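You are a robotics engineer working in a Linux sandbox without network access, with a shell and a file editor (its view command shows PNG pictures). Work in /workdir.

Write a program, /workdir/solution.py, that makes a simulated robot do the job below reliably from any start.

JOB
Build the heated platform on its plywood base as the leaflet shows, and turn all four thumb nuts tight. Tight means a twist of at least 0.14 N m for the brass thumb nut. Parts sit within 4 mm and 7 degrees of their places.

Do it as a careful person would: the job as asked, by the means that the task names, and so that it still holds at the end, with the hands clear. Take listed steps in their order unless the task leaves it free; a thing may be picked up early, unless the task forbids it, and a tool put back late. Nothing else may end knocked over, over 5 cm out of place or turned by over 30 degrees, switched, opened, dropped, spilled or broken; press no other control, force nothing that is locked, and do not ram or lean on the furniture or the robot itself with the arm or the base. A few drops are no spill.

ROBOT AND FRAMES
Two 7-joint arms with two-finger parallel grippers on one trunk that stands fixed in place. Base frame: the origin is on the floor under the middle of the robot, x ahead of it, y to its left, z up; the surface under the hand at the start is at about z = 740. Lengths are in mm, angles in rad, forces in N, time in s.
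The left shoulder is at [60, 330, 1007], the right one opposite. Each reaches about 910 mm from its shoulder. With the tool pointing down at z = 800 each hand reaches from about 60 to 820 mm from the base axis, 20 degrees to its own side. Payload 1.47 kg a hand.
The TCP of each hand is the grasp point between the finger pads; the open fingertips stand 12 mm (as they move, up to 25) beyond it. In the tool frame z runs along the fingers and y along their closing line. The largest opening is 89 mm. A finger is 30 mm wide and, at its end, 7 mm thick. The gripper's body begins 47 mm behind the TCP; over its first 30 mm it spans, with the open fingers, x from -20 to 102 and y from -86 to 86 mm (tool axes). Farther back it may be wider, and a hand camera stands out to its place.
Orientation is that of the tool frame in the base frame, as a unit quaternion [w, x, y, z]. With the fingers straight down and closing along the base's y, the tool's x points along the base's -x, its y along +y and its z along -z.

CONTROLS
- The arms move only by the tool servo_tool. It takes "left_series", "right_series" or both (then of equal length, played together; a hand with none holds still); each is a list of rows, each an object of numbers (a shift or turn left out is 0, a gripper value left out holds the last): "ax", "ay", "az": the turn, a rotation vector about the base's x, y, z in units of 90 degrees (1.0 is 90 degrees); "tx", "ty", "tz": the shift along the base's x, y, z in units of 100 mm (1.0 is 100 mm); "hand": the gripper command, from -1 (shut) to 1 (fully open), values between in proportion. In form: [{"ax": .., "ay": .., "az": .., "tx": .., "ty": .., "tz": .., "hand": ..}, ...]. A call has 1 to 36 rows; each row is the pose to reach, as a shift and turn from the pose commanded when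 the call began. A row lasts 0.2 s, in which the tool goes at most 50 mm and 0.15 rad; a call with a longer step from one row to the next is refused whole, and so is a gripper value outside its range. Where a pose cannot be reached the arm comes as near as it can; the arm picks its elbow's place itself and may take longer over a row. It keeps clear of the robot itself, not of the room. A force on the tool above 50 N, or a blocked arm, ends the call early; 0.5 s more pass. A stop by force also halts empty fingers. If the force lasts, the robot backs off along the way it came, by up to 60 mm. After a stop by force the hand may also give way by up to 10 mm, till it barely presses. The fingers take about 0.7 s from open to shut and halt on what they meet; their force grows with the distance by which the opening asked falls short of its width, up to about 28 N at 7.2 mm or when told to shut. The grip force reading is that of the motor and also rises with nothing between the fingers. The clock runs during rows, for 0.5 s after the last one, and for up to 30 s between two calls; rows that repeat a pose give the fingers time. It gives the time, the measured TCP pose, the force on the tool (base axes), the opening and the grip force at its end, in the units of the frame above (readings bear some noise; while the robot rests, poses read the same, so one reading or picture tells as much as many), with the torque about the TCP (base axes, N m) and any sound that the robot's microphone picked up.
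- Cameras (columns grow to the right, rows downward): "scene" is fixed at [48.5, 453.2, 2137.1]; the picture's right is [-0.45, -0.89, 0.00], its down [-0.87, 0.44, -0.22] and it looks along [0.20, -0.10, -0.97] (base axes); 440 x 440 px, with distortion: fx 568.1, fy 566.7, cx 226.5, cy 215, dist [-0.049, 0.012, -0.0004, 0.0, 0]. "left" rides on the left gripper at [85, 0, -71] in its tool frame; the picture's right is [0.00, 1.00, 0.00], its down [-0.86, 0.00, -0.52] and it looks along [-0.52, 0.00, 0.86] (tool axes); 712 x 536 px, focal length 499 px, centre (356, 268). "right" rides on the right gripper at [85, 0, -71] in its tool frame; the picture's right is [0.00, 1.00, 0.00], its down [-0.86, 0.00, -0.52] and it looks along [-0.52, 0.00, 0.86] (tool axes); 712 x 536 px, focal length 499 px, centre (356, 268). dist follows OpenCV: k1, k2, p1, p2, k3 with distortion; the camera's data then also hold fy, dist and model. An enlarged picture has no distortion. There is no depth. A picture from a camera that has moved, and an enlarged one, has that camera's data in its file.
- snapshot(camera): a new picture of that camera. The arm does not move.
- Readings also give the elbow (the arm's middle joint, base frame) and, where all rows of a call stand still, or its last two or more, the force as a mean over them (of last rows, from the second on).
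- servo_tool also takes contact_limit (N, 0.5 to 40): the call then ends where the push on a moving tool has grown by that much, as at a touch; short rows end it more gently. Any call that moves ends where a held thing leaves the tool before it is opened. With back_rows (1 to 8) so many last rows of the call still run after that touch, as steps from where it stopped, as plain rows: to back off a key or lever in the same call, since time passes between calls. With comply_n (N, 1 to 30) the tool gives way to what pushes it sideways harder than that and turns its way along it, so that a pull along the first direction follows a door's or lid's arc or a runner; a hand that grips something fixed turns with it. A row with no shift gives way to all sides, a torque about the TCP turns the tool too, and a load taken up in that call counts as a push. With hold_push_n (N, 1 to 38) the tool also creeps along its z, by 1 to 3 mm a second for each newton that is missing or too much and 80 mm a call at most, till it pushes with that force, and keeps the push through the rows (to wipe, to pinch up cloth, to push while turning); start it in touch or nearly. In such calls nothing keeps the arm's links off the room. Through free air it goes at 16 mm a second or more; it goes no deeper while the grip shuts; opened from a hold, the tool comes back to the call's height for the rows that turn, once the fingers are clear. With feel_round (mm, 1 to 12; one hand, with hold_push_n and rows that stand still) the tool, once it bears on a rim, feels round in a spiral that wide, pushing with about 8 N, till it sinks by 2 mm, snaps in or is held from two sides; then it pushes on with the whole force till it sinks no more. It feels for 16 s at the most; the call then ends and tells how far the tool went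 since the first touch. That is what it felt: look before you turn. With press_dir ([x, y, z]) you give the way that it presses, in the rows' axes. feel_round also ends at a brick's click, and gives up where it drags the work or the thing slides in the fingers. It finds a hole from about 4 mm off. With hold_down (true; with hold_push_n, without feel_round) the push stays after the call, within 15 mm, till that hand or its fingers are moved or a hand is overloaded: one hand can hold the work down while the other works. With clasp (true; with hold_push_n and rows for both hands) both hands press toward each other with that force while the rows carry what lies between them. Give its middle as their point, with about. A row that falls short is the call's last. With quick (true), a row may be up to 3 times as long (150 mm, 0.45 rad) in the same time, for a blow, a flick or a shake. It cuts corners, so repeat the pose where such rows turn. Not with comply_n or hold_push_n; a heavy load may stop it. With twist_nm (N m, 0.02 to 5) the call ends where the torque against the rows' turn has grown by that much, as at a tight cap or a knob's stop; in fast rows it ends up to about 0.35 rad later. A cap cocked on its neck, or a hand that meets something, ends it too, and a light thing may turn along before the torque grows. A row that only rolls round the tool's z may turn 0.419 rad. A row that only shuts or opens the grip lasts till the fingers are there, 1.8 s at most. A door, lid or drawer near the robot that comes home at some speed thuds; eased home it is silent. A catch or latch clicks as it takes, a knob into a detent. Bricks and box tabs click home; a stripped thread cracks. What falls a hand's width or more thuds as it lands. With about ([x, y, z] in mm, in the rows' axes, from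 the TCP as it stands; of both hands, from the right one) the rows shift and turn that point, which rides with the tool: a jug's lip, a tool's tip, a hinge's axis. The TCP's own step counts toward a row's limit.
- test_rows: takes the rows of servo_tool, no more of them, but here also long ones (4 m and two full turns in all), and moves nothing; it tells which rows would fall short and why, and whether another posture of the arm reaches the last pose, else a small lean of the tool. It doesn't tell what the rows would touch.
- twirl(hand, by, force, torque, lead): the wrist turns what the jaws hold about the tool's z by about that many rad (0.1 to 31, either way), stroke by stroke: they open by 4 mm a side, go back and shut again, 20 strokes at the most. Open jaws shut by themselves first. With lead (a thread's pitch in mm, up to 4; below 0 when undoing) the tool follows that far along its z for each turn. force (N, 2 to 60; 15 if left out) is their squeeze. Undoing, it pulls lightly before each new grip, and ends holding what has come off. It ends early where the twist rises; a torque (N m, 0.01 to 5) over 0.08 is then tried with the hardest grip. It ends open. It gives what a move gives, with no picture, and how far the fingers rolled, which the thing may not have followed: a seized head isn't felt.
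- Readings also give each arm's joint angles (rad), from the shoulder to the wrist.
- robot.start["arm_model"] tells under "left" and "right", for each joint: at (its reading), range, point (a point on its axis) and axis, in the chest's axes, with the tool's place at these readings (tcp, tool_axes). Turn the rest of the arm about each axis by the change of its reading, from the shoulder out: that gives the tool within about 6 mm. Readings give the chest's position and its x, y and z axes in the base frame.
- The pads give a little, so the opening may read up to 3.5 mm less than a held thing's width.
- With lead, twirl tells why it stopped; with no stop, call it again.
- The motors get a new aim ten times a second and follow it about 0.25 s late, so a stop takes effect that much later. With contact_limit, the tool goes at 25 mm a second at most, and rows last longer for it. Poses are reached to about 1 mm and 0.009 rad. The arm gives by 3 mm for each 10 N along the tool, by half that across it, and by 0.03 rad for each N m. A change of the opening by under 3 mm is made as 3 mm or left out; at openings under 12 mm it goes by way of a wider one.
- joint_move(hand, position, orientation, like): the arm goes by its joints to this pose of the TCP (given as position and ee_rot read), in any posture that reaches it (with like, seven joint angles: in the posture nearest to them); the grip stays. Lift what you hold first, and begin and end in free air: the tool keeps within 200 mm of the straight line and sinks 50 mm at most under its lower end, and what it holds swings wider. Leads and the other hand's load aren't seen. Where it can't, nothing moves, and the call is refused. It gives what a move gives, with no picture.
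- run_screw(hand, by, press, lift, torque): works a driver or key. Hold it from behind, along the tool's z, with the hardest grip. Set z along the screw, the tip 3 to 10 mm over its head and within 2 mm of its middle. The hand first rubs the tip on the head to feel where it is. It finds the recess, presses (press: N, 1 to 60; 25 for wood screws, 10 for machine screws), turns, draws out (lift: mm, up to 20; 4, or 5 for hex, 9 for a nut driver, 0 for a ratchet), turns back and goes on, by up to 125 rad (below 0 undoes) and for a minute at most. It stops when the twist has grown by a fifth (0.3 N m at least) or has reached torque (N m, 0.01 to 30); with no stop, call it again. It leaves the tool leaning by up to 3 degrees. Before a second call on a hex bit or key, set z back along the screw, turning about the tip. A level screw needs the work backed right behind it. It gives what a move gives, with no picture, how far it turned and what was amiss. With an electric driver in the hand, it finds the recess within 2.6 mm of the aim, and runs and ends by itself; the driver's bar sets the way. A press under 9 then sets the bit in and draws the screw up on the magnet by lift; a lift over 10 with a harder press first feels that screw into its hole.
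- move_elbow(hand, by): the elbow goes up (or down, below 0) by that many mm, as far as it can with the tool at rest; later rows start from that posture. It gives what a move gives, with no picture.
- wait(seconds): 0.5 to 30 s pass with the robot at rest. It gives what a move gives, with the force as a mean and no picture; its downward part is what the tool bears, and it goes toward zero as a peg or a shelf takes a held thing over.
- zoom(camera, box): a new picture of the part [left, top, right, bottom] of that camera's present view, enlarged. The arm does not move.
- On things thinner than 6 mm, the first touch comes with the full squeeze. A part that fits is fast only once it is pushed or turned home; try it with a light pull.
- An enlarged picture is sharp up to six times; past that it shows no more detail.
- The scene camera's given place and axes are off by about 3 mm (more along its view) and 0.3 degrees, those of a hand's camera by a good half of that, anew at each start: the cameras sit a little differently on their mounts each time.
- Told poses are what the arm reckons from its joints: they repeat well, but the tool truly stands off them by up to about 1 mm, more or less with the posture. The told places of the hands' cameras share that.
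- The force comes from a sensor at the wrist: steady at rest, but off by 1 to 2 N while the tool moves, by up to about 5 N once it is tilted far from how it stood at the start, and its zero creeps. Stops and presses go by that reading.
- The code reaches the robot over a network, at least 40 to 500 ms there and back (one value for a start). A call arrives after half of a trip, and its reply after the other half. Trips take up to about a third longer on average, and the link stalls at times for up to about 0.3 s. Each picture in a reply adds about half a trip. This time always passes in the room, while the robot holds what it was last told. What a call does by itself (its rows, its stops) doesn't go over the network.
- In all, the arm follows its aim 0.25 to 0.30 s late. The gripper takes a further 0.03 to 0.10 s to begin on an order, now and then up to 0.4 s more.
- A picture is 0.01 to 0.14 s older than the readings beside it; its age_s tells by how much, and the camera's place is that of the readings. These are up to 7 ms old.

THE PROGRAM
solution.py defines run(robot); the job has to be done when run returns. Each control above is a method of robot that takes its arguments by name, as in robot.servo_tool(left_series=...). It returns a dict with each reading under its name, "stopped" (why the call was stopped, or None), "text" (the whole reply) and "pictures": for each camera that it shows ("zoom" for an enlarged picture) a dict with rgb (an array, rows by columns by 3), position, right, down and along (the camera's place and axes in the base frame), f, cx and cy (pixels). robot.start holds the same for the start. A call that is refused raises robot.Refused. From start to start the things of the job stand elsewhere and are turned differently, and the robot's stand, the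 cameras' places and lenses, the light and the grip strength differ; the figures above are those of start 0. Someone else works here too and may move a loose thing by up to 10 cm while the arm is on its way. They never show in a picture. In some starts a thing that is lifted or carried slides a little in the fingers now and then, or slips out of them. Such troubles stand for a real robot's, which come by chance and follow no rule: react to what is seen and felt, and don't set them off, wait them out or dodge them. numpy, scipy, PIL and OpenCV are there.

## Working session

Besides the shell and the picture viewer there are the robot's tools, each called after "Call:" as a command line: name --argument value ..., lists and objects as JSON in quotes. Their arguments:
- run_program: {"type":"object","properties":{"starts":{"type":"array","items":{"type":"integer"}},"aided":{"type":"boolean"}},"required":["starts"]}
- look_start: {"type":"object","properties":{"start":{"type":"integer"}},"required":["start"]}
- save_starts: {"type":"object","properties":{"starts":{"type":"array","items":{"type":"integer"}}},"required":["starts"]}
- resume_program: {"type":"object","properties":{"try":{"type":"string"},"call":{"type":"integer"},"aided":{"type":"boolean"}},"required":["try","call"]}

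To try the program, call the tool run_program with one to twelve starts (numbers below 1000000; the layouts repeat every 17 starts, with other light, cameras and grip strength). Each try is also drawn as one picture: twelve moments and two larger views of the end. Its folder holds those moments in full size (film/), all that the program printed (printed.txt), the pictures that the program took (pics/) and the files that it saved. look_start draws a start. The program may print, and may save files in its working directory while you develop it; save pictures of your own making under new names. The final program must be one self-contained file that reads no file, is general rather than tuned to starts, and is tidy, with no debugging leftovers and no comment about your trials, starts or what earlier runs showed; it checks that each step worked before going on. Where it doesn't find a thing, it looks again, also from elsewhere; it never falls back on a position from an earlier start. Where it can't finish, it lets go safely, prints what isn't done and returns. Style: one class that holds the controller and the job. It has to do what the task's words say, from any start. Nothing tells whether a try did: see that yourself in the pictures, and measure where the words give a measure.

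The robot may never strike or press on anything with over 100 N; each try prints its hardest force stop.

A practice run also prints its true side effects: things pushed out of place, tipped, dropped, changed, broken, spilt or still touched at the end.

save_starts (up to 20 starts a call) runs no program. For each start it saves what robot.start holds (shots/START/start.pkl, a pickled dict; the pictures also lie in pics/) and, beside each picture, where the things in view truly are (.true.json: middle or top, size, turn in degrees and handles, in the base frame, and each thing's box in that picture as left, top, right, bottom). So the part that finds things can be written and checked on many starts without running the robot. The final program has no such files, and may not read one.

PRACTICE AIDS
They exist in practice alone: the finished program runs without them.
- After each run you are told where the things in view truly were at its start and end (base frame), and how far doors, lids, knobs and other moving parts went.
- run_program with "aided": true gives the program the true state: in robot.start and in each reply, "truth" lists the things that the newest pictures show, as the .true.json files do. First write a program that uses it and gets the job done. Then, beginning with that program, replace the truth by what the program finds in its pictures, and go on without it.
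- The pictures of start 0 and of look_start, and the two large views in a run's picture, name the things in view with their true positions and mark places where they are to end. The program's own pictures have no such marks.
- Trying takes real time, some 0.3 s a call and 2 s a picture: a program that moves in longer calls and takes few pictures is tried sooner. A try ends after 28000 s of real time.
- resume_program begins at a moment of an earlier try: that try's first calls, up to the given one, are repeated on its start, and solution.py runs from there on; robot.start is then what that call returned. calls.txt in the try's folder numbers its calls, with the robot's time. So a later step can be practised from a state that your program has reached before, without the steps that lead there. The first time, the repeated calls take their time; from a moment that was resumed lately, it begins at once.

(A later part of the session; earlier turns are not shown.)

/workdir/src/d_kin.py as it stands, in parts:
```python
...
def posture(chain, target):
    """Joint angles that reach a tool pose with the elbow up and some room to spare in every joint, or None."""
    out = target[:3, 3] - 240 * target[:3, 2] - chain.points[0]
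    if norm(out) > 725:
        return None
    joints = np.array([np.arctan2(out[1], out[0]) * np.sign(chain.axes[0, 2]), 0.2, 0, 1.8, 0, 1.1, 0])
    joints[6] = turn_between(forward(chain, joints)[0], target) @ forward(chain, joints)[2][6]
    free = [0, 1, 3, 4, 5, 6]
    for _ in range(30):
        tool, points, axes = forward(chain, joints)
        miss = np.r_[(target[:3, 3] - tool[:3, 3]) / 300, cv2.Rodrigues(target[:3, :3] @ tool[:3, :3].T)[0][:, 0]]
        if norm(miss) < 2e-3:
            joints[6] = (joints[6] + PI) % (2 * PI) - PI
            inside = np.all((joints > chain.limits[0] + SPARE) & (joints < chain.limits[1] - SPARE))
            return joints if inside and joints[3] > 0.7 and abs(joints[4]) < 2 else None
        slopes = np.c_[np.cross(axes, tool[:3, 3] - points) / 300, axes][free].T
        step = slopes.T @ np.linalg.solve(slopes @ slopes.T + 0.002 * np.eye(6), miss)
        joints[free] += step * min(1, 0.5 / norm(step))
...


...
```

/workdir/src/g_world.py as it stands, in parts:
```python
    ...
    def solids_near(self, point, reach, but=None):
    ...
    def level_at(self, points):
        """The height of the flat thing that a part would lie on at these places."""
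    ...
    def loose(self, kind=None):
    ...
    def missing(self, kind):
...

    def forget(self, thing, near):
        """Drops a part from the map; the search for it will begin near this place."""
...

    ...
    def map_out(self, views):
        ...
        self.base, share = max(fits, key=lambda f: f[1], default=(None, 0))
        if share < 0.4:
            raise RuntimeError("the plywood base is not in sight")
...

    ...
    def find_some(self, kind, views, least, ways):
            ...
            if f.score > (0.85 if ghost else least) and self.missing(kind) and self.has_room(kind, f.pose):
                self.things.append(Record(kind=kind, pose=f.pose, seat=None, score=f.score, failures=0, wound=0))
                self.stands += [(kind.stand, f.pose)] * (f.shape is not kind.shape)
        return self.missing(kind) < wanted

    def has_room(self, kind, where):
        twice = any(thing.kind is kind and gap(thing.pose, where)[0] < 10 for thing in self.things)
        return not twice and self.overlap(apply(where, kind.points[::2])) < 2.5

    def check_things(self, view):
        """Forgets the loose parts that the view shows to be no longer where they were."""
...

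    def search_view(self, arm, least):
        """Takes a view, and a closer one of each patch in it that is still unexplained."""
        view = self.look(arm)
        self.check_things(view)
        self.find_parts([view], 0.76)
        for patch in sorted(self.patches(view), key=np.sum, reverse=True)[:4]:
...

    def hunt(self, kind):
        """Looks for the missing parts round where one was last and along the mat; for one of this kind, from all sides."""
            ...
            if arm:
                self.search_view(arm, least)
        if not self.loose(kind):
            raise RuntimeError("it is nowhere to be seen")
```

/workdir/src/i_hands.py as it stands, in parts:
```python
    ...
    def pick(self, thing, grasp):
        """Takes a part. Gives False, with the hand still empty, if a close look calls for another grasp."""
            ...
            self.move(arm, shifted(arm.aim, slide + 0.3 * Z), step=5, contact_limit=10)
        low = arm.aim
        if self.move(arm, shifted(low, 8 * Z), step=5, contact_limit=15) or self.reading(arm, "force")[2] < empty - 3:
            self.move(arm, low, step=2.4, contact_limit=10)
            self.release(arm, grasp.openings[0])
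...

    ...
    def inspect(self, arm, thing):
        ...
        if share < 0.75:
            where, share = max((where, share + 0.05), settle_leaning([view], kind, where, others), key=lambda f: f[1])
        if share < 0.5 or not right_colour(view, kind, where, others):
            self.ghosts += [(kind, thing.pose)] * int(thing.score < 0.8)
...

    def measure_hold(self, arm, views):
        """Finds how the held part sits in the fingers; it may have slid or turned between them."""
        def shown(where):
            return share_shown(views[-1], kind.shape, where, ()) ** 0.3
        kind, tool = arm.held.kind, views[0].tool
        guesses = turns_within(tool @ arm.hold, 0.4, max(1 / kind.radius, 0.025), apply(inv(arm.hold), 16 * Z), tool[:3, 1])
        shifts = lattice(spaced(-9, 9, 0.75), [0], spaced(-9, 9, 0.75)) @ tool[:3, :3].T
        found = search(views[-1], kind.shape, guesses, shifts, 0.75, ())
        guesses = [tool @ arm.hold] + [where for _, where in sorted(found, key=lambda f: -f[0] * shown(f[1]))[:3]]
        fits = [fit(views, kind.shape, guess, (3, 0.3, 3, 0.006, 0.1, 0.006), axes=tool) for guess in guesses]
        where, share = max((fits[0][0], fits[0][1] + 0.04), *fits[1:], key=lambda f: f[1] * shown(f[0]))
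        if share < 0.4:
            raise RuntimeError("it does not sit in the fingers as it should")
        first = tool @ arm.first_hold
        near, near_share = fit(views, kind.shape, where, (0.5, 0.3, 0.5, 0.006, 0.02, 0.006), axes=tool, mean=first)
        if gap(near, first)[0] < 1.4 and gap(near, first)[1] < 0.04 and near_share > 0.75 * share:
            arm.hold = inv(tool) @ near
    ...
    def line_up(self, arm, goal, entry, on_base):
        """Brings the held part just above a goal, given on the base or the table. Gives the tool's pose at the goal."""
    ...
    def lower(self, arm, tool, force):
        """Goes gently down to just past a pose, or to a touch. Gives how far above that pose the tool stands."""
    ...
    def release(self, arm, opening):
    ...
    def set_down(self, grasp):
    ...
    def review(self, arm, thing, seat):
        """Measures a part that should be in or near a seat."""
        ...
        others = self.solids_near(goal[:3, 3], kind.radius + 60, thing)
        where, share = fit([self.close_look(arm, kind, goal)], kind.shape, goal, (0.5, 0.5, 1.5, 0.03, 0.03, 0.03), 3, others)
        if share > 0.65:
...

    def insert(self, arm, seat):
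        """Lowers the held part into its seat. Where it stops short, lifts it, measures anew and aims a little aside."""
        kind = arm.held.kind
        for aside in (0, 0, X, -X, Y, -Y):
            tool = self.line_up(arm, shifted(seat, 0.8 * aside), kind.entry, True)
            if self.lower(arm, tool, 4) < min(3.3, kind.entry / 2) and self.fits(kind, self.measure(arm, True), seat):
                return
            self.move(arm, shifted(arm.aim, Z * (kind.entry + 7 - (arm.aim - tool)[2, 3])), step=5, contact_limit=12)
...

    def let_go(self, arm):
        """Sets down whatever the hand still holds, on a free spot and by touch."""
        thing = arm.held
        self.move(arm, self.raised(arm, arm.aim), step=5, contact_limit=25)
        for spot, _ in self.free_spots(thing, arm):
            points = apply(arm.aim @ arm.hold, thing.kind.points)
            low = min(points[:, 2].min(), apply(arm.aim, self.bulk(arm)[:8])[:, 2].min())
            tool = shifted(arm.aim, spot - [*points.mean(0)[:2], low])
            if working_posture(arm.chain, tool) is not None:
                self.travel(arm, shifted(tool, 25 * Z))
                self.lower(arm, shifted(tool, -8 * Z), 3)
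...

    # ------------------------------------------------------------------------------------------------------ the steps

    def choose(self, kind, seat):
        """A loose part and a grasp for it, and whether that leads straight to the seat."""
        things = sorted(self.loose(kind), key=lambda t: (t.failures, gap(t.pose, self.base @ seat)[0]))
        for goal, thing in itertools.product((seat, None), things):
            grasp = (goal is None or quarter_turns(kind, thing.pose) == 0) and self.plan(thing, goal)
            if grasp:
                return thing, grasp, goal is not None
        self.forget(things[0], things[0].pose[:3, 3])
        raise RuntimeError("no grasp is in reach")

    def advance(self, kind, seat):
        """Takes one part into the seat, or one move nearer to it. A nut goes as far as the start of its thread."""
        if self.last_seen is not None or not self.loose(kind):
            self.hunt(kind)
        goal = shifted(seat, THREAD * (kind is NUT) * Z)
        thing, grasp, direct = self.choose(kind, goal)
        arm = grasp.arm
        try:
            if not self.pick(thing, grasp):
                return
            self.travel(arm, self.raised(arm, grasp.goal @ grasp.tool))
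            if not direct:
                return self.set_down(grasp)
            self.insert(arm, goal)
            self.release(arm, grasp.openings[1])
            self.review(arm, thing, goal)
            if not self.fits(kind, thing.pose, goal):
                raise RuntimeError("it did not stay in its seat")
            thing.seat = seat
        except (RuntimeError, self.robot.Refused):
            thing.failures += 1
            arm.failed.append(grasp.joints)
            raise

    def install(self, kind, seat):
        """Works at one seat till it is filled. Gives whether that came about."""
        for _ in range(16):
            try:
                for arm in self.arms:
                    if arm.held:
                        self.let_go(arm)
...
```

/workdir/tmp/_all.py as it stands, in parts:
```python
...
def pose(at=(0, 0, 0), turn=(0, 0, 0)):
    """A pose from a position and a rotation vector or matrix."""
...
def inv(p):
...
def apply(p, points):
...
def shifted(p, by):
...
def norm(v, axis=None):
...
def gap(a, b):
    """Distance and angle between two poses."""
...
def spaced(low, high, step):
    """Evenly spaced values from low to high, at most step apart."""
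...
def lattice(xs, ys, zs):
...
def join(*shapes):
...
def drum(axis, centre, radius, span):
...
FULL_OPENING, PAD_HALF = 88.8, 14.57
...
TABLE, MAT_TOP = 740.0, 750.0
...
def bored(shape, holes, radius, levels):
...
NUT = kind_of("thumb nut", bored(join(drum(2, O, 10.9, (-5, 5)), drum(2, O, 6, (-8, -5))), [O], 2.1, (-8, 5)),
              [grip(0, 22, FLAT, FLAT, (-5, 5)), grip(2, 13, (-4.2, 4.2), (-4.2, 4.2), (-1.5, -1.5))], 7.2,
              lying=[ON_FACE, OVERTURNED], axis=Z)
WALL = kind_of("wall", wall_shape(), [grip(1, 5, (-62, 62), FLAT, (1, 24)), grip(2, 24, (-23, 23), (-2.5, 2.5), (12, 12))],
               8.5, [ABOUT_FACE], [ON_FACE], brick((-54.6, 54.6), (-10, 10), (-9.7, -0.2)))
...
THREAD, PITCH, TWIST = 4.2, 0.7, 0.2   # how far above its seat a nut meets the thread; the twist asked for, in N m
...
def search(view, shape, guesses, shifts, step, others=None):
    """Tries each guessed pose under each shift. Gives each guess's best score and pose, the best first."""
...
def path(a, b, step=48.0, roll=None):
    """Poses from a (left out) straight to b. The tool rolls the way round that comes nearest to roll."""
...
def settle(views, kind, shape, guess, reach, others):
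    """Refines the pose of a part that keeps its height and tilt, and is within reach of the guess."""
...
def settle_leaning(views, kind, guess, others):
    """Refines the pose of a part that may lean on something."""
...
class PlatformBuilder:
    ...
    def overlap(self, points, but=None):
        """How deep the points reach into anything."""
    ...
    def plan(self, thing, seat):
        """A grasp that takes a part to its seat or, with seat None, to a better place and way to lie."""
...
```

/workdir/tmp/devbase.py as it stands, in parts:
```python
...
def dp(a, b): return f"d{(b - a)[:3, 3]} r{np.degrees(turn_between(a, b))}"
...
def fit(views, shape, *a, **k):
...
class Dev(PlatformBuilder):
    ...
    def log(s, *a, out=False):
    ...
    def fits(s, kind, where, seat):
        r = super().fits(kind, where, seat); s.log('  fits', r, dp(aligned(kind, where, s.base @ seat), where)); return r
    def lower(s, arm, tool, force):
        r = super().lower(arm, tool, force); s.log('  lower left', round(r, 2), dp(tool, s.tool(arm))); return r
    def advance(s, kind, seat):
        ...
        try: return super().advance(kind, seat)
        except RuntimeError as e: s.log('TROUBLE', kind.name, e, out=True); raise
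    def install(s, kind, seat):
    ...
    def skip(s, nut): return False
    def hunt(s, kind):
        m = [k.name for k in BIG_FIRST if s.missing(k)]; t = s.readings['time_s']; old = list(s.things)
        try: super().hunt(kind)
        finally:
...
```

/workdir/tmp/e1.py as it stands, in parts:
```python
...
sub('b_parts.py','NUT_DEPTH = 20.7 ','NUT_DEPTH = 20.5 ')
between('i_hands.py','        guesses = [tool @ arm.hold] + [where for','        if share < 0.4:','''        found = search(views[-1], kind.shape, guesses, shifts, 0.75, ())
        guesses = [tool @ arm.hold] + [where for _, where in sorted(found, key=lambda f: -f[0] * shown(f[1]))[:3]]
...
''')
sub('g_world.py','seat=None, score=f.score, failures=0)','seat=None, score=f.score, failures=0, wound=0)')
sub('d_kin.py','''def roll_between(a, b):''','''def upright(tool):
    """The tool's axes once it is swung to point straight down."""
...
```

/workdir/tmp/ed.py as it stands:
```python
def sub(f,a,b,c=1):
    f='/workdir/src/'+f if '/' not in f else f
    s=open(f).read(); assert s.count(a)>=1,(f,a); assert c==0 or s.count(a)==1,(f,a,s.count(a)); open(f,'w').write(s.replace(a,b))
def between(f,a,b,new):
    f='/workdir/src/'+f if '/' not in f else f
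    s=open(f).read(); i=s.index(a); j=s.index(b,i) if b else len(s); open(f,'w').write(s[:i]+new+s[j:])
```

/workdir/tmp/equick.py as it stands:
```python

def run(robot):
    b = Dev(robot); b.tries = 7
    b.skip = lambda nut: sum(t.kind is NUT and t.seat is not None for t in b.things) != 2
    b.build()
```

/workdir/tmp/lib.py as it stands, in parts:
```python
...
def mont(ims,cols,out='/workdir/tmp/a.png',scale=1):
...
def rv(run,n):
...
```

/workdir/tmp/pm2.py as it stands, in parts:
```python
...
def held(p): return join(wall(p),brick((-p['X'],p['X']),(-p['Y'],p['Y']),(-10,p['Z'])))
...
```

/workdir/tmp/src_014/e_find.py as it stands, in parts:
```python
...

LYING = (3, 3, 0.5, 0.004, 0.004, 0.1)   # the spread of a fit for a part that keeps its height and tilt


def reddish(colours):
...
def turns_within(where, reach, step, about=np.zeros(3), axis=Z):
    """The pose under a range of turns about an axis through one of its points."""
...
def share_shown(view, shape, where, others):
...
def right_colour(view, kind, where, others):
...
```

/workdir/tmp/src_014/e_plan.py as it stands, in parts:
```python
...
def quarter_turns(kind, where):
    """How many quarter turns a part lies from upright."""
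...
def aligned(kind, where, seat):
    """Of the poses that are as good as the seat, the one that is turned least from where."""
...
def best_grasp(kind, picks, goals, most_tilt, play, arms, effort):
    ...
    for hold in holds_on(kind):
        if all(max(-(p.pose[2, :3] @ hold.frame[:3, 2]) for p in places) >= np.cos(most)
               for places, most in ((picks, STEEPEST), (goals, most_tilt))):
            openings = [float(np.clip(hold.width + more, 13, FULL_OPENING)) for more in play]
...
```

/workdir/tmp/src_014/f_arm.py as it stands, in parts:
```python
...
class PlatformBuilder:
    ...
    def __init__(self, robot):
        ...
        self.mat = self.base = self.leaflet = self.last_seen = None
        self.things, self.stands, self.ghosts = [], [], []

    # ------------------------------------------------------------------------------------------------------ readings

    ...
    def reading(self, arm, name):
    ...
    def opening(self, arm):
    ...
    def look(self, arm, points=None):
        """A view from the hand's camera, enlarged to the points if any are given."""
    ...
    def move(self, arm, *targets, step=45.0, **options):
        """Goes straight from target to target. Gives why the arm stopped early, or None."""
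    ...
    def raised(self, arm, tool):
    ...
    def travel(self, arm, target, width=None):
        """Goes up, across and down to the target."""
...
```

```bash
cd /workdir; cat > tmp/e2.py <<'E'
from ed import *
sub('e_plan.py','for p in places) >= np.cos(most)\n','for p in places) >= np.cos(most)\n',1)
sub('e_plan.py','''        if all(max(-(p.pose[2, :3] @ hold.frame[:3, 2]) for p in places) >= np.cos(most)
''','''        if all(any(-(p.pose[2, :3] @ hold.frame[:3, 2]) >= np.cos(most) for p in places)
''')
between('d_kin.py','    out = target[:3, 3] - 240','    joints = np.array','''    wrist, shoulder = apply(target, -240 * Z), chain.points[0]
    out, across = wrist - shoulder, abs(shoulder[1]) * Y
    if norm(out) > 725 or norm(wrist - np.clip(wrist, shoulder * (1 - Y) - across, shoulder * (1 - Y) + across)) < 150:
        return None
''')
sub('d_kin.py','''with the elbow up and some room to spare in every joint, or None."""''','''with the elbow up, clear of the shoulders and the joints' limits, or None."""''')
sub('e_find.py','''LYING = (3, 3, 0.5, 0.004, 0.004, 0.1)   # the spread of a fit for a part that keeps its height and tilt
''','''LYING = (3, 3, 0.5, 0.004, 0.004, 0.1)       # the spread of a fit for a part that keeps its height and tilt
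SEATED = (0.5, 0.5, 1.5, 0.03, 0.03, 0.03)   # and for one in its seat
''')
sub('f_arm.py','''        self.things, self.stands, self.ghosts = [], [], []
''','''        self.things, self.stands, self.ghosts = [], [], []
        self.troubles = (RuntimeError, ValueError, robot.Refused)
''')
sub('i_hands.py','except (RuntimeError, self.robot.Refused)','except self.troubles',0)
sub('g_world.py','''                self.things.append(Record(kind=kind, pose=f.pose, seat=None, score=f.score, failures=0, wound=0))
''','''                self.note(kind, f.pose, f.score)
''')
sub('g_world.py','''    def forget(self, thing, near):''','''    def note(self, kind, where, score):
        self.things.append(Record(kind=kind, pose=where, seat=None, score=score, failures=0, wound=0))

    def forget(self, thing, near):''')
sub('g_world.py','''    def search_view(self, arm, least):
        """Takes a view, and a closer one of each patch in it that is still unexplained."""
        view = self.look(arm)
        self.check_things(view)
''','''    def check_seat(self, view, kind, seat):
        """A lost part may have ended up in its seat."""
        goal = self.base @ seat
        others = self.solids_near(goal[:3, 3], kind.radius + 60)
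        if self.missing(kind) and share_shown(view, kind.shape, goal, others) > 0.35:
            where, share = fit([view], kind.shape, goal, SEATED, 3, others)
            if share > 0.82 and right_colour(view, kind, where, others) and not self.known(kind, where):
                self.note(kind, where, share)

    def search_view(self, arm, least, kind, seat):
        """Takes a view, and a closer one of each patch in it that is still unexplained."""
        view = self.look(arm)
        self.check_things(view)
        self.check_seat(view, kind, seat)
''')
sub('g_world.py','''    def has_room(self, kind, where):
        twice = any(thing.kind is kind and gap(thing.pose, where)[0] < 10 for thing in self.things)
        return not twice and self.overlap''','''    def known(self, kind, where):
        return any(thing.kind is kind and gap(thing.pose, where)[0] < 10 for thing in self.things)

    def has_room(self, kind, where):
        return not self.known(kind, where) and self.overlap''')
sub('g_world.py','def hunt(self, kind):','def hunt(self, kind, seat):')
sub('g_world.py','self.search_view(arm, least)\n','self.search_view(arm, least, kind, seat)\n')
sub('i_hands.py','(0.5, 0.5, 1.5, 0.03, 0.03, 0.03)','SEATED')
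sub('i_hands.py','''        low = arm.aim
        if self.move(arm, shifted(low, 8 * Z), step=5, contact_limit=15) or self.reading(arm, "force")[2] < empty - 3:
            self.move(arm, low, step=2.4, contact_limit=10)''','''        arm.origin = arm.aim
        if self.move(arm, shifted(arm.aim, 8 * Z), step=5, contact_limit=15) or self.reading(arm, "force")[2] < empty - 3:
            self.move(arm, arm.origin, step=2.4, contact_limit=10)''')
between('i_hands.py','    def measure_hold(self','        if share < 0.4:','''    def measure_hold(self, arm, views):
        """Finds how the held part sits in the fingers; it may have slid or turned between them.

        A wall shows only its edge, so its depth and tilt are left as they are.
        """
        def shown(where):
            return share_shown(views[-1], kind.shape, where, ()) ** 0.3
        kind, tool = arm.held.kind, views[0].tool
        free = 0.03 if kind is WALL else 1
        guesses = turns_within(tool @ arm.hold, 0.4 * free, max(1 / kind.radius, 0.025), apply(inv(arm.hold), 16 * Z), tool[:3, 1])
        shifts = lattice(spaced(-12, 12, 0.75), [0], spaced(-12 * free, 12 * free, 0.75)) @ tool[:3, :3].T
        found = search(views[-1], kind.shape, guesses, shifts, 0.75, ())
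        guesses = [tool @ arm.hold] + [where for _, where in sorted(found, key=lambda f: -f[0] * shown(f[1]))[:3]]
        fits = [fit(views, kind.shape, guess, (3, 0.3, 3 * free, 0.006, 0.1 * free, 0.006), axes=tool) for guess in guesses]
        where, share = max((fits[0][0], fits[0][1] + 0.04), *fits[1:], key=lambda f: f[1] * shown(f[0]))
''')
sub('i_hands.py','''    def insert(self, arm, seat):''','''    def sound(self, arm, seat):
        """Feels how far down a held wall reaches, by a touch on the board beside its slots."""
        hold = arm.hold
        tool = self.line_up(arm, shifted(seat, (0, 7.5 * np.sign(seat[1, 3]), WALL.entry)), 12, True)
        sunk = self.lower(arm, tool, 3)
        arm.hold = arm.first_hold = inv(tool) @ shifted(tool @ hold, -sunk * Z)
        self.move(arm, shifted(arm.aim, 6 * Z), step=5)

    def insert(self, arm, seat):''')
sub('i_hands.py','''        for aside in (0, 0, X, -X, Y, -Y):
''','''        for aside in (0, 0, X, -X, Y, -Y):
            if kind is WALL:
                self.sound(arm, seat)
''')
between('i_hands.py','    def let_go(self, arm):','    # ------------------------------------------------------------------------------------------------------ the steps','''    def let_go(self, arm):
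        """Puts whatever the hand still holds back where it came from, by touch."""
        thing = arm.held
        self.move(arm, self.raised(arm, arm.aim), step=5, contact_limit=25)
        self.travel(arm, shifted(arm.origin, 30 * Z))
        self.lower(arm, shifted(arm.origin, -4 * Z), 3)
        self.release(arm, min(self.opening(arm) + 8, FULL_OPENING))
        self.forget(thing, thing.pose[:3, 3])

''')
between('i_hands.py','    def choose(self, kind, seat):','    def install(self','''    def choose(self, kind, seat):
        """A loose part and a grasp for it, and whether that leads straight to the seat. One on the base comes first."""
        things = sorted(self.loose(kind), key=lambda t: (t.failures, gap(t.pose, self.base @ seat)[0]))
        astray = [thing for thing in things if self.level_at(thing.pose[None, :3, 3])[0] > MAT_TOP + 5]
        for group in (astray, things):
            for goal, thing in itertools.product((seat, None), group):
                grasp = (goal is None or quarter_turns(kind, thing.pose) == 0) and self.plan(thing, goal)
                if grasp:
                    return thing, grasp, goal is not None
        self.forget(things[0], things[0].pose[:3, 3])
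        raise RuntimeError("no grasp is in reach")

    def fetch(self, kind, seat):
        """Takes one part into the seat, or one move nearer to it."""
        thing, grasp, direct = self.choose(kind, seat)
        arm = grasp.arm
        try:
            if not self.pick(thing, grasp):
                return
            self.travel(arm, self.raised(arm, grasp.goal @ grasp.tool))
            if not direct:
                return self.set_down(grasp)
            self.insert(arm, seat)
            self.release(arm, grasp.openings[1])
            self.review(arm, thing, seat)
            if not self.fits(kind, thing.pose, seat):
                raise RuntimeError("it did not stay in its seat")
        except self.troubles:
            thing.failures += 1
            arm.failed.append(grasp.joints)
            raise

    def advance(self, kind, seat):
        """One attempt at a seat. A nut goes as far as the start of its thread."""
        def arrivals():
            return [thing for thing in self.loose(kind) if self.fits(kind, thing.pose, goal)]
        goal = shifted(seat, THREAD * (kind is NUT) * Z)
        if self.last_seen is not None or not self.loose(kind):
            self.hunt(kind, goal)
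        if not arrivals():
            self.fetch(kind, goal)
        for thing in arrivals()[:1]:
            thing.seat = seat

''')
sub('/workdir/tmp/devbase.py','''    def hunt(s, kind):''','''    def hunt(s, kind, seat):''')
sub('/workdir/tmp/devbase.py','super().hunt(kind)','super().hunt(kind, seat)')
sub('/workdir/tmp/devbase.py','''r = super().fits(kind, where, seat); s.log('  fits', r, dp(aligned(kind, where, s.base @ seat), where)); return r''','''r = super().fits(kind, where, seat)
        if gap(where, s.base @ seat)[0] < 30: s.log('  fits', r, dp(aligned(kind, where, s.base @ seat), where))
        return r''')
sub('/workdir/tmp/devbase.py',"except RuntimeError as e: s.log('TROUBLE', kind.name, e, out=True); raise","except s.troubles as e: s.log('TROUBLE', kind.name, e, '' if isinstance(e, RuntimeError) else traceback.format_exc(), out=True); raise")
E
cd tmp; python3 e2.py; cd ..; W=250 ./lg 015_start41 300 350 | grep -v -E "^\[[0-9]+ [0-9]+s\] [lr] " | cut -c1-240 | head -30
```

```text
[301 616s] INSTALL thumb nut [46. 46. 41.6] True 174s real 1499
[301 616s] choose thumb nut [539.41 23.31 757.74] direct left cost 2.8 w 22 open [32.0, 28.0] tool [0. 0. 18.47] r[127.28 127.28 0.] tilts [0, 0] 1.5cpu
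[303 621s] inspect thumb nut [539.42 22.19 757.88] r[0. 0.02 -0.] d[0.01 -1.12 0.14] r[0.01 0.02 -0.] [0.85 0.84 0.84 0.39 0.28 0.28] no truth
[309 629s] measure hold d[0.04 -0.07 0.25] r[-0.01 0.39 0.] base d[0.34 -0.2 -0.13] r[0.1 -0.02 -0.77] [0.92 0.89 0.9 0.9 0.75 0.7] in base [-45.88 -47.21 66.15] r[0.51 -0.1 -60.7] no truth
[311 635s] lower left 0.15 d[0.28 0.19 0.15] r[0.14 -0.01 -0.07]
[313 635s] measure hold d[-0.08 -0.01 -0.02] r[0. 0.11 -0.] base d[0.25 0.24 0.19] r[0.04 -0.05 -0.11] [0.92 0.88 0.88 0.86 0.77 0.77] in base [-46.07 -46.04 45.79] r[-0.06 0.12 -60.54] no truth
[313 635s] fits True d[-0.04 0.07 -0.01] r[0.13 -0.01 -0.]
[316 639s] review [0.78] in base [-45.99 -46.13 46.11] no truth
[316 639s] fits True d[-0.13 -0.01 0.31] r[-0.56 0.54 0.]
[316 639s] INSTALL thumb nut [-46. -46. 41.6] True 23s real 1547
[316 639s] choose thumb nut [459.4 -10.59 750.9] RELAY left cost 12.6 w 22 open [32.0, 28.0] tool [0. 19.19 2.22] r[100.84 100.84 -41.77] tilts [45, 0] 7.0cpu
[318 650s] inspect thumb nut [459.39 -11.86 750.9] r[89.96 0.06 0.06] d[-0.01 -1.27 0.] r[0. -0.03 -179.1] [0.46 0.65 0.44 0.99 0.38 0.42] no truth
[318 650s] choose thumb nut [459.39 -11.86 750.9] RELAY left cost 10.2 w 22 open [32.0, 28.0] tool [0. -19.57 11.3] r[-90.73 -90.73 -52.38] tilts [30, 30] 6.2cpu
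[320 660s] inspect thumb nut [459.39 -11.86 750.9] r[89.96 0.06 0.06] d[0. 0. 0.] r[0. 0. 0.] [0.75 0.73 0.74 0.75 0.3 0.28 0.15 0.1 0.78 0.75 0.77 0.57] no truth
[320 660s] TROUBLE thumb nut it is not where it was
[322 663s] HUNT ['thumb nut'] -> [] [('thumb nut', '[458.97 -11.24 750.96] r[0.22 -127.19 -127.17]', np.float64(0.88))] 3s
[322 663s] choose thumb nut [458.97 -11.24 750.96] RELAY left cost 12.6 w 22 open [32.0, 28.0] tool [0. 19.19 2.22] r[100.84 100.84 -41.77] tilts [45, 0] 4.1cpu
[324 670s] inspect thumb nut [459.69 -11.66 750.89] r[89.96 0.05 0.05] d[0.71 -0.41 -0.06] r[-0. 0.08 179.86] [0.65 0.57 0.97 0.43 0.43 0.36] no truth
[324 670s] choose thumb nut [459.69 -11.66 750.89] RELAY left cost 10.4 w 22 open [32.0, 28.0] tool [0. -17.8 14.09] r[-80.18 -80.18 -61.52] tilts [15, 45] 6.5cpu
[326 680s] inspect thumb nut [458.89 -12.66 750.6] r[89.98 0.26 0.26] d[-0.79 -1.01 -0.29] r[0.02 0. 0.27] [0.81 0.75 0.75 0.75 0.4 0.4 0.2 0.1] no truth
[331 688s] measure hold d[-2.08 -0. 2.64] r[-0. -0.29 -0.01] base d[0. 0. 0.] r[0. 0. 0.] [0.76 0.89 0.88 0.81 0.62] in base [349.9 -68.22 67.86] r[-23.91 23.42 -86.9] no truth
[333 692s] measure hold d[0.13 -0.04 0.1] r[-0.01 -0.29 -0.03] base d[0. 0. 0.] r[0. 0. 0.] [0.8 0.81 0.84 0.86 0.77] in base [350. -68.18 6.19] r[-23.5 23.33 -86.87] no truth
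[335 695s] lower left -1.42 d[0.3 0.34 -1.42] r[-0.02 0.01 -0.13]
[338 697s] inspect thumb nut [450.75 58.68 753.84] r[-1.76 -2.41 0.02] d[-0.06 5.17 -4.49] r[3.78 43.76 -174.01] [0.16 0.26 0.74 0.46 0.21 0.25 0.81 0.8 0.73 0.78] no truth
[338 697s] choose thumb nut [450.75 58.68 753.84] direct left cost 4.1 w 22 open [32.0, 28.0] tool [0. 0. 22.98] r[127.28 127.28 0.] tilts [3, 0] 2.0cpu
[340 703s] inspect thumb nut [449.4 60.05 755.89] r[1.8 -0.01 -0.25] d[-1.35 1.37 2.05] r[3.56 2.4 -0.23] [0.74 0.72 0.78 0.37 0.39 0.38 0.8 0.82 0.81 0.83] no truth
[346 711s] measure hold d[-0.24 -0.17 -0.19] r[0.01 0.81 -0.] base d[-0.42 0.4 -0.55] r[-0.09 0.08 0.1] [0.9 0.91 0.84 0.9 0.87 0.71] in base [45.84 -45.84 67.47] r[0.69 0.08 -29.84] no truth
[348 716s] lower left -0.93 d[-0.38 0.31 -0.93] r[0.12 -0.21 -0.03]
[350 716s] measure hold d[-0.15 0.12 -0.13] r[-0.02 -0.12 0.] base d[0.33 -0. 0.3] r[-0.03 -0.04 -0.] [0.93 0.92 0.9 0.91 0.94 0.7] in base [45.7 -46.81 44.71] r[-0.04 0.18 -29.83] no truth
[350 716s] fits True d[-0.8 0.31 -1.09] r[0.18 -0. -0.]
```

```bash
cd /workdir; python3 - <<'E'
import sys,glob; sys.path.insert(0,'tmp')
from lib import *
mont([cv2.imread(f'runs/015_start41/v/{n}.jpg') for n in (318,320,331,335+3,340,350)],3,scale=.7)
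E
```

```text
(no output)
```

View /workdir/tmp/a.png

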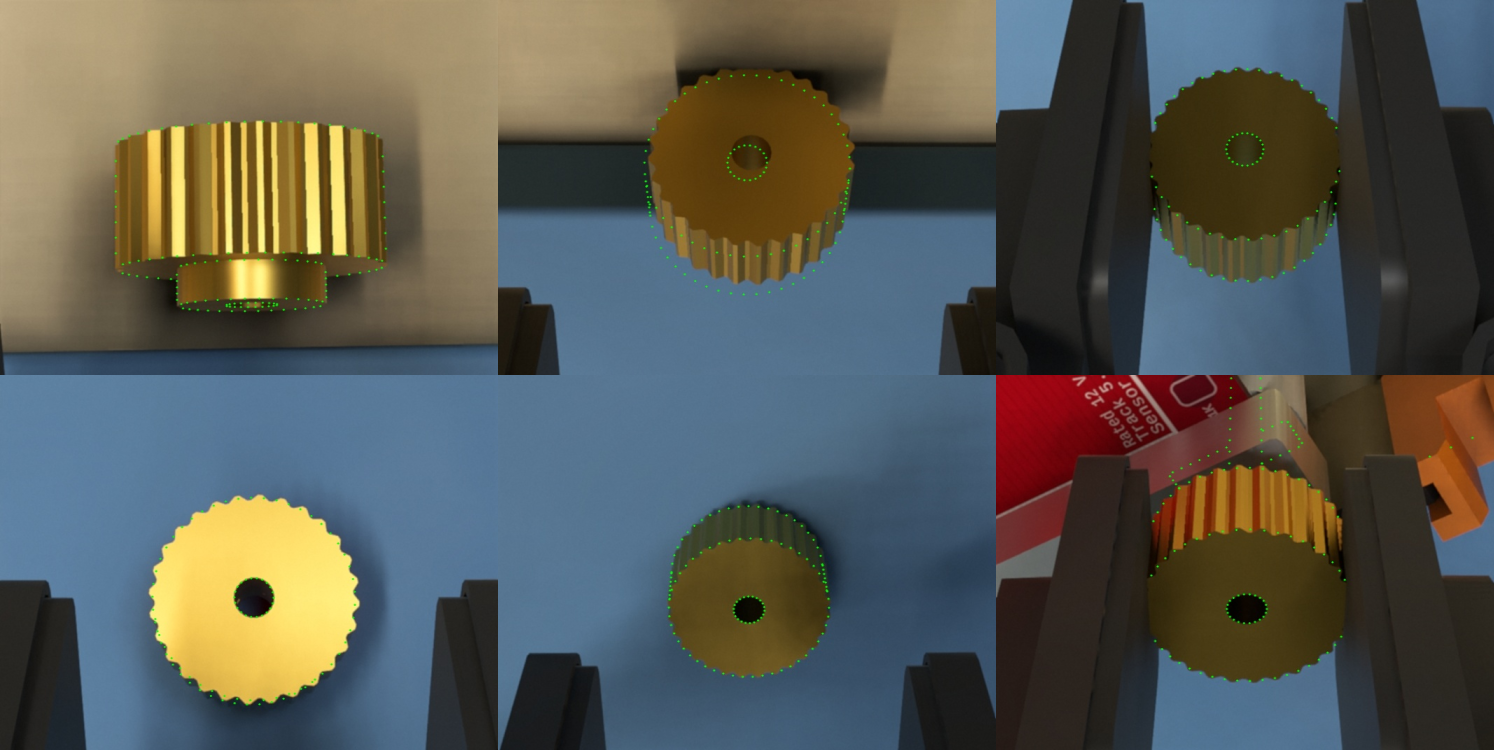

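```bash
cd /workdir; cat > tmp/t34.py <<'E'
from lib import *
import re
def make(R): return bored(join(drum(2,O,R,(-5,5)),drum(2,O,6,(-8,-5))),[O],2.1,(-8,5))
A=[]
for R in sys.argv[1:]:
  row=[]
  for l in open(f'../runs/{R}/log.txt'):
    m=re.match(r'\[(\d+) \d+s\]\s+inspect thumb nut \[([^\]]*)\] r\[([^\]]*)\]',l)
    if not m: continue
    n=int(m[1]); at=np.array(m[2].split(),float); r=np.radians(np.array(m[3].split(),float)); T=pose(at,r)
    if T[2,2]<.99 or not 753<at[2]<760: continue
    v=rv(R,n); T=settle([v],NUT,make(10.8),pose((*at[:2],758)),4,[])[0]; out=[]
    for k in (10.6,10.7,10.8,10.9):
        w,s=fit([v],make(k),T,(3,3,3,.004,.004,.1),1.5); out+=[w[2,3]-758,s]
    row.append(out)
  print(R,len(row),np.median(row,0).round(2)); A+=row
print(np.median(A,0).round(2))
E
cd tmp; OMP_NUM_THREADS=1 timeout 500 python3 t34.py 014_start33 014_start28 014_start30 014_start48 011_start12 011_start22 015_start36 015_start41
```

```text
014_start33 3 [1.   0.88 2.18 0.85 1.6  0.83 0.63 0.81]
014_start28 5 [2.23 0.87 2.16 0.83 1.47 0.81 0.53 0.8 ]
014_start30 4 [1.52 0.83 1.39 0.85 1.57 0.79 0.72 0.79]
014_start48 4 [2.43 0.93 2.5  0.85 1.91 0.84 0.96 0.82]
011_start12 4 [1.65 0.95 1.81 0.83 1.06 0.83 0.1  0.82]
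011_start22 4 [1.76 0.85 2.65 0.83 1.82 0.8  0.95 0.8 ]
015_start36 4 [3.09 0.81 2.38 0.8  1.48 0.79 0.46 0.8 ]
015_start41 5 [2.69 0.86 1.7  0.85 1.16 0.83 0.17 0.82]
[2.33 0.87 2.13 0.85 1.48 0.81 0.51 0.81]
```

```bash
cd /workdir; cat > tmp/e3.py <<'E'
from ed import *
sub('i_hands.py','''            where, share = max((where, share + 0.05), settle_leaning([view], kind, where, others), key=lambda f: f[1])
        if share < 0.5 or not right_colour(view, kind, where, others):''','''            leaning, support = settle_leaning([view], kind, where, others)
            if support > share + 0.05 and self.overlap(apply(leaning, kind.points[::2]), thing) < 2:
                where, share = leaning, support
        if share < (0.47 if right_colour(view, kind, where, others) else 0.7):''')
E
cd tmp; python3 e3.py; cd ..; ./mk tmp/equick.py; cd tmp; OMP_NUM_THREADS=1 timeout 560 python3 t14.py 1 2 5 6 7 12 13 14 | cut -c1-900
```

```text
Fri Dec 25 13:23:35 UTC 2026Traceback (most recent call last):
  File "/workdir/tmp/t14.py", line 3, in <module>
    b=world(s); out=[]; t0=time.time(); worst=0
  File "/workdir/tmp/lib.py", line 89, in world
    b=fresh(s); d=pickle.load(open(f'/workdir/tmp/world{s}.pkl','rb')); b.mat,b.base,b.leaflet=d['mat'],d['base'],d['leaflet']
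  File "/workdir/tmp/lib.py", line 84, in fresh
    st=pickle.load(open(f'/workdir/shots/{s}/start.pkl','rb')); return cls(Record(start=st))
                                                                       ~~~^^^^^^^^^^^^^^^^^^
  File "/workdir/tmp/_all.py", line 1035, in __init__
    self.troubles = (RuntimeError, ValueError, robot.Refused)
                                               ^^^^^^^^^^^^^
AttributeError: 'types.SimpleNamespace' object has no attribute 'Refused'
```

```bash
cd /workdir; sed -i 's/Record(start=st)/Record(start=st,Refused=KeyError)/' tmp/lib.py; cd tmp; (OMP_NUM_THREADS=1 timeout 560 python3 t14.py 1 2 5 6 > o1.txt 2>&1 &  OMP_NUM_THREADS=1 timeout 560 python3 t14.py 7 12 13 14 > o2.txt 2>&1; wait); cat o1.txt o2.txt | sed -E 's/ tool\[[^]]*\]//g; s/ [a-z]{3}[LR][0-9]\.[0-9]( |$)/ /g; s/ [a-z]{3}[LR][0-9]\.[0-9]( |$)/ /g' | cut -c1-520
```

```text
1 34s 4.9 spaL2.2 beaL2.2 bea>L7.7(30,60) at[492. 640. 746.] to[422. 574. 761.] bea>L7.1(30,60) at[435. 655. 750.] to[422. 574. 761.] claL5.1 at[466. 375. 755.] to[569. 252. 788.] thuL2.8 geaR3.2(0,15) idlL2.9(0,30)
2 34s 5.1 spaL2.3 beaL2.3 bea>L8.9(30,60) at[579. 364. 747.] to[336. 540. 761.] claR2.0 thuL2.8 geaL3.1(0,15) idlL2.9(0,30)
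5 27s 6.9 spaL2.2 beaL1.9 heaL2.0 thuL2.7 thu>L11.6(30,15) at[ 489. -113.  751.] to[487. -44. 760.] thuL3.7(15,30) geaL3.3(0,15) idlL2.8(0,30)
6 17s 2.4 spaL2.2 beaL1.9 bea>L7.7(30,60) at[494. 605. 746.] to[423. 525. 761.] claL2.2 thuL2.6 geaR3.1(0,15) idlL2.9(0,30)
7 38s 7.5 spaL2.2 beaL3.1 bea>L14.7 at[680. 609. 750.] to[423. 636. 760.] bea>L6.8(30,60) at[423. 636. 760.] to[423. 711. 761.] claL3.9 thuL2.7 thu>L12.6(45,0) at[460. -11. 751.] to[466.  56. 761.] thuL3.7(15,30) geaL3.1(0,15) idlL2.8(0,30)
12 24s 2.7 spaL2.3 beaL2.0 mot? thuL2.7 geaL2.4(0,15) idlL2.9(0,30)
13 33s 4.3 spaL2.2 walR9.2(30,30) at[731. -21. 760.] to[562. 254. 759.] bea>L17.2(15,15) at[771. 432. 747.] to[523. 487. 756.] bea>L8.2(45,45) at[523. 487. 756.] to[508. 561. 761.] motL4.2(15,15) thuL2.6 thuL3.8(15,15) thuL4.0(15,15) geaL3.2(0,15) idlL2.8(0,30)
14 27s 6.1 spa>L16.0 at[451. 742. 748.] to[487. 674. 757.] spa>L11.7(30,60) at[487. 674. 757.] to[473. 108. 760.] beaL2.1 motL3.5 thuL2.6 geaL3.1(0,15) idlL2.8(0,30)
```

Call:
run_program --starts '[50,35,39,40]' --aided true

```text
start 50: the program ran to its end; ended at 862 s after 430 calls; force stops 0; side effects: none; picture: runs/016_start50/film.png
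truly, at the start (base frame, mm): platform wall middle [631.0, 602.0, 767.0], turned -90.0 degrees; clamp bar middle [377.0, 457.0, 755.0], turned -120.0 degrees; idler roller middle [508.0, 505.0, 769.0], turned -90.0 degrees; platform wall middle [631.0, 78.0, 767.0], turned -90.0 degrees; clamp bar middle [385.0, 264.0, 755.0], turned -90.0 degrees; geared roller middle [513.0, 175.0, 769.0], turned -90.0 degrees; nylon spacer middle [400.0, 729.0, 761.0], turned -108.0 degrees; bearing block middle [667.0, 557.0, 751.0], turned -136.0 degrees; nylon spacer middle [503.0, 575.0, 761.0], turned 120.0 degrees; bearing block middle [402.0, 543.0, 761.0], turned -113.0 degrees; nylon spacer middle [466.0, 662.0, 761.0], turned -98.0 degrees; bearing block middle [453.0, 575.0, 761.0], turned -96.0 degrees; nylon spacer middle [421.0, 668.0, 761.0], turned -34.0 degrees; bearing block middle [432.0, 627.0, 761.0], turned 124.0 degrees; platform heater middle [539.0, 650.0, 768.0], turned -90.0 degrees; roller motor middle [392.0, 16.0, 765.0], turned -116.0 degrees
truly, at the end (base frame, mm): platform wall middle [585.0, 352.0, 767.0], turned -90.0 degrees; clamp bar middle [478.0, 353.0, 789.0], turned -91.0 degrees; idler roller middle [508.0, 505.0, 769.0], turned -90.0 degrees; platform wall middle [461.0, 353.0, 767.0], turned -91.0 degrees; clamp bar middle [569.0, 352.0, 788.0], turned -91.0 degrees; geared roller middle [513.0, 175.0, 769.0], turned -90.0 degrees; bearing block middle [586.0, 424.0, 776.0], turned -90.0 degrees; bearing block middle [585.0, 280.0, 776.0], turned -90.0 degrees; bearing block middle [462.0, 425.0, 776.0], turned -90.0 degrees; nylon spacer middle [478.0, 399.0, 771.0], turned -88.0 degrees; bearing block middle [461.0, 281.0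, 776.0], turned 89.0 degrees; platform heater middle [524.0, 352.0, 790.0], turned -91.0 degrees; roller motor middle [567.0, 251.0, 775.0], turned -90.0 degrees; brass thumb nut middle [569.0, 307.0, 800.0], turned 153.0 degrees; brass thumb nut middle [569.0, 399.0, 804.0], turned 48.0 degrees; brass thumb nut middle [542.0, 67.0, 760.0], turned -179.0 degrees
[10 21s] survey missing [] base [522.67 352.47 758.88] r[  0.    -0.   -89.98] real 57
[61 113s] TROUBLE spacer it slipped out of the fingers 
spacer: it slipped out of the fingers
[66 120s] HUNT ['spacer'] -> [] [('spacer', '[385.8  771.87 747.98] r[  22.7  -115.03 -115.04]', np.float64(0.9))] 6s
[310 633s] TROUBLE thumb nut it is not where it was 
thumb nut: it is not where it was
[313 636s] HUNT ['thumb nut'] -> [] [('thumb nut', '[520.45 -59.26 747.62] r[32.67 -1.15 -0.25]', np.float64(0.82))] 4s
[329 667s]        SHORT [-1.023, -1.222, 1.916, 1.611, 0.209, 1.375, 1.778] left hand out of reach, approached as far as the arm can: row 15 (row 15: the arm would meet the other arm; short by 38.0 mm and 0.14 rad) | left joints allow a turn about the tool's z of: [5.411, 0.0]
[429 858s] INSTALL thumb nut [ 46.  -46.   41.6] False 200s real 2080
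Not fitted: thumb nut, geared roller, idler roller

start 35: the program ran to its end; ended at 750 s after 374 calls; force stops 0; side effects: none; picture: runs/016_start35/film.png
truly, at the start (base frame, mm): platform wall middle [631.0, 502.0, 767.0], turned -90.0 degrees; clamp bar middle [466.0, 376.0, 755.0], turned 177.0 degrees; idler roller middle [508.0, 405.0, 769.0], turned -90.0 degrees; platform wall middle [631.0, -22.0, 767.0], turned -90.0 degrees; clamp bar middle [385.0, 164.0, 755.0], turned -90.0 degrees; geared roller middle [513.0, 75.0, 769.0], turned -90.0 degrees; nylon spacer middle [450.0, 568.0, 761.0], turned -146.0 degrees; bearing block middle [558.0, 447.0, 761.0], turned -62.0 degrees; nylon spacer middle [404.0, 517.0, 761.0], turned -57.0 degrees; bearing block middle [449.0, 478.0, 761.0], turned 32.0 degrees; nylon spacer middle [389.0, 585.0, 761.0], turned -90.0 degrees; bearing block middle [491.0, 641.0, 746.0], turned -180.0 degrees; nylon spacer middle [486.0, 436.0, 761.0], turned 173.0 degrees; bearing block middle [434.0, 656.0, 750.0], turned -80.0 degrees; platform heater middle [539.0, 550.0, 768.0], turned -90.0 degrees; roller motor middle [579.0, 2.0, 765.0], turned -17.0 degrees
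truly, at the end (base frame, mm): platform wall middle [585.0, 252.0, 767.0], turned -90.0 degrees; clamp bar middle [570.0, 253.0, 789.0], turned 90.0 degrees; idler roller middle [523.0, 323.0, 779.0], turned -90.0 degrees; platform wall middle [461.0, 252.0, 767.0], turned -90.0 degrees; clamp bar middle [478.0, 252.0, 789.0], turned -90.0 degrees; geared roller middle [529.0, 180.0, 779.0], turned -90.0 degrees; nylon spacer middle [477.0, 298.0, 771.0], turned -149.0 degrees; bearing block middle [585.0, 324.0, 776.0], turned -90.0 degrees; nylon spacer middle [569.0, 206.0, 771.0], turned -61.0 degrees; bearing block middle [586.0, 180.0, 776.0], turned -90.0 degrees; bearing block middle [461.0, 324.0, 776.0], turned 90.0 degrees; nylon spacer middle [569.0, 298.0, 771.0], turned 168.0 degrees; bearing block middle [461.0, 180.0, 776.0], turned 90.0 degrees; platform heater middle [524.0, 253.0, 790.0], turned -90.0 degrees; roller motor middle [569.0, 151.0, 775.0], turned -90.0 degrees; brass thumb nut middle [477.0, 206.0, 804.0], turned -119.0 degrees
[10 21s] survey missing [] base [522.97 253.01 758.82] r[  0.    -0.   -89.93] real 61
The platform is built.

start 39: the program ran to its end; ended at 939 s after 410 calls; force stops 0; side effects: none; picture: runs/016_start39/film.png
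truly, at the start (base frame, mm): platform wall middle [681.0, 552.0, 767.0], turned -90.0 degrees; clamp bar middle [463.0, 306.0, 755.0], turned -105.0 degrees; idler roller middle [558.0, 455.0, 769.0], turned -90.0 degrees; platform wall middle [681.0, 28.0, 767.0], turned -90.0 degrees; clamp bar middle [420.0, 179.0, 755.0], turned 31.0 degrees; geared roller middle [564.0, 125.0, 769.0], turned -90.0 degrees; nylon spacer middle [478.0, 576.0, 761.0], turned 85.0 degrees; bearing block middle [612.0, 495.0, 761.0], turned 151.0 degrees; nylon spacer middle [487.0, 664.0, 761.0], turned 92.0 degrees; bearing block middle [551.0, 676.0, 761.0], turned 87.0 degrees; nylon spacer middle [454.0, 622.0, 761.0], turned 2.0 degrees; bearing block middle [446.0, 570.0, 761.0], turned 98.0 degrees; nylon spacer middle [474.0, 488.0, 761.0], turned 31.0 degrees; bearing block middle [533.0, 501.0, 761.0], turned 112.0 degrees; platform heater middle [589.0, 600.0, 768.0], turned -90.0 degrees; roller motor middle [625.0, 4.0, 765.0], turned 135.0 degrees
truly, at the end (base frame, mm): platform wall middle [635.0, 303.0, 767.0], turned -90.0 degrees; clamp bar middle [619.0, 302.0, 788.0], turned -90.0 degrees; idler roller middle [573.0, 375.0, 779.0], turned -90.0 degrees; platform wall middle [511.0, 303.0, 767.0], turned -90.0 degrees; clamp bar middle [527.0, 303.0, 789.0], turned 90.0 degrees; geared roller middle [578.0, 231.0, 779.0], turned -90.0 degrees; nylon spacer middle [619.0, 257.0, 771.0], turned 39.0 degrees; bearing block middle [635.0, 375.0, 776.0], turned 90.0 degrees; bearing block middle [511.0, 231.0, 776.0], turned 90.0 degrees; nylon spacer middle [528.0, 349.0, 771.0], turned -19.0 degrees; bearing block middle [511.0, 375.0, 776.0], turned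 90.0 degrees; nylon spacer middle [619.0, 348.0, 771.0], turned -3.0 degrees; bearing block middle [635.0, 231.0, 776.0], turned 90.0 degrees; platform heater middle [573.0, 303.0, 790.0], turned -90.0 degrees; roller motor middle [618.0, 202.0, 775.0], turned -90.0 degrees; brass thumb nut middle [619.0, 349.0, 804.0], turned 39.0 degrees
[10 24s] survey missing [] base [572.75 303.19 758.81] r[ -0.    -0.   -89.95] real 59
The platform is built.

start 40: the program ran to its end; ended at 549 s after 348 calls; force stops 0; side effects: none; picture: runs/016_start40/film.png
truly, at the start (base frame, mm): platform wall middle [631.0, 452.0, 767.0], turned -90.0 degrees; clamp bar middle [385.0, 252.0, 755.0], turned -90.0 degrees; idler roller middle [508.0, 355.0, 769.0], turned -90.0 degrees; platform wall middle [631.0, -72.0, 767.0], turned -90.0 degrees; clamp bar middle [387.0, 102.0, 755.0], turned -78.0 degrees; geared roller middle [513.0, 25.0, 769.0], turned -90.0 degrees; nylon spacer middle [402.0, 383.0, 761.0], turned -105.0 degrees; bearing block middle [567.0, 398.0, 761.0], turned 127.0 degrees; nylon spacer middle [402.0, 578.0, 761.0], turned 66.0 degrees; bearing block middle [513.0, 425.0, 761.0], turned -82.0 degrees; nylon spacer middle [444.0, 574.0, 761.0], turned 29.0 degrees; bearing block middle [493.0, 605.0, 746.0], turned 174.0 degrees; nylon spacer middle [389.0, 485.0, 761.0], turned -90.0 degrees; bearing block middle [427.0, 495.0, 761.0], turned 64.0 degrees; platform heater middle [539.0, 500.0, 768.0], turned -90.0 degrees; roller motor middle [574.0, -147.0, 765.0], turned -134.0 degrees
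truly, at the end (base frame, mm): platform wall middle [585.0, 203.0, 767.0], turned -90.0 degrees; clamp bar middle [385.0, 252.0, 755.0], turned -90.0 degrees; idler roller middle [508.0, 355.0, 769.0], turned -90.0 degrees; platform wall middle [461.0, 202.0, 767.0], turned -90.0 degrees; clamp bar middle [387.0, 102.0, 755.0], turned -78.0 degrees; geared roller middle [513.0, 25.0, 769.0], turned -90.0 degrees; nylon spacer middle [569.0, 250.0, 771.0], turned -150.0 degrees; bearing block middle [586.0, 275.0, 776.0], turned 90.0 degrees; nylon spacer middle [478.0, 157.0, 771.0], turned -41.0 degrees; bearing block middle [585.0, 131.0, 776.0], turned -90.0 degrees; nylon spacer middle [477.0, 249.0, 771.0], turned 17.0 degrees; bearing block middle [461.0, 130.0, 776.0], turned 90.0 degrees; nylon spacer middle [569.0, 157.0, 771.0], turned -134.0 degrees; bearing block middle [461.0, 274.0, 776.0], turned 90.0 degrees; platform heater middle [535.0, 444.0, 766.0], turned -90.0 degrees; roller motor middle [569.0, 102.0, 775.0], turned -90.0 degrees
[10 21s] survey missing [] base [523.23 202.67 758.84] r[ -0.     0.   -90.01] real 56
[218 337s] TROUBLE heater it slipped out of the fingers 
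heater: it slipped out of the fingers
[221 341s] HUNT ['heater'] -> [] [('heater', '[535.97 441.13 749.95] r[-0.06  0.05 89.45]', np.float64(0.69))] 4s
[227 356s] TROUBLE heater the fingers did not close on it 
heater: the fingers did not close on it
[229 360s] TROUBLE heater it is not where it was 
heater: it is not where it was
[323 504s] HUNT ['heater'] -> [] [('heater', '[535.39 445.85 757.38] r[  -0.01   14.18 -179.09]', np.float64(0.75))] 144s
[329 518s] TROUBLE heater the fingers did not close on it 
heater: the fingers did not close on it
[335 526s] TROUBLE heater the fingers did not close on it 
heater: the fingers did not close on it
[341 535s] TROUBLE heater the fingers did not close on it 
heater: the fingers did not close on it
[347 544s] TROUBLE heater the fingers did not close on it 
heater: the fingers did not close on it
[347 544s] INSTALL heater [ 0.  0. 22.] False 218s real 1022
Not fitted: heater, clamp bar, clamp bar, thumb nut, thumb nut, thumb nut, thumb nut, geared roller, idler roller
```

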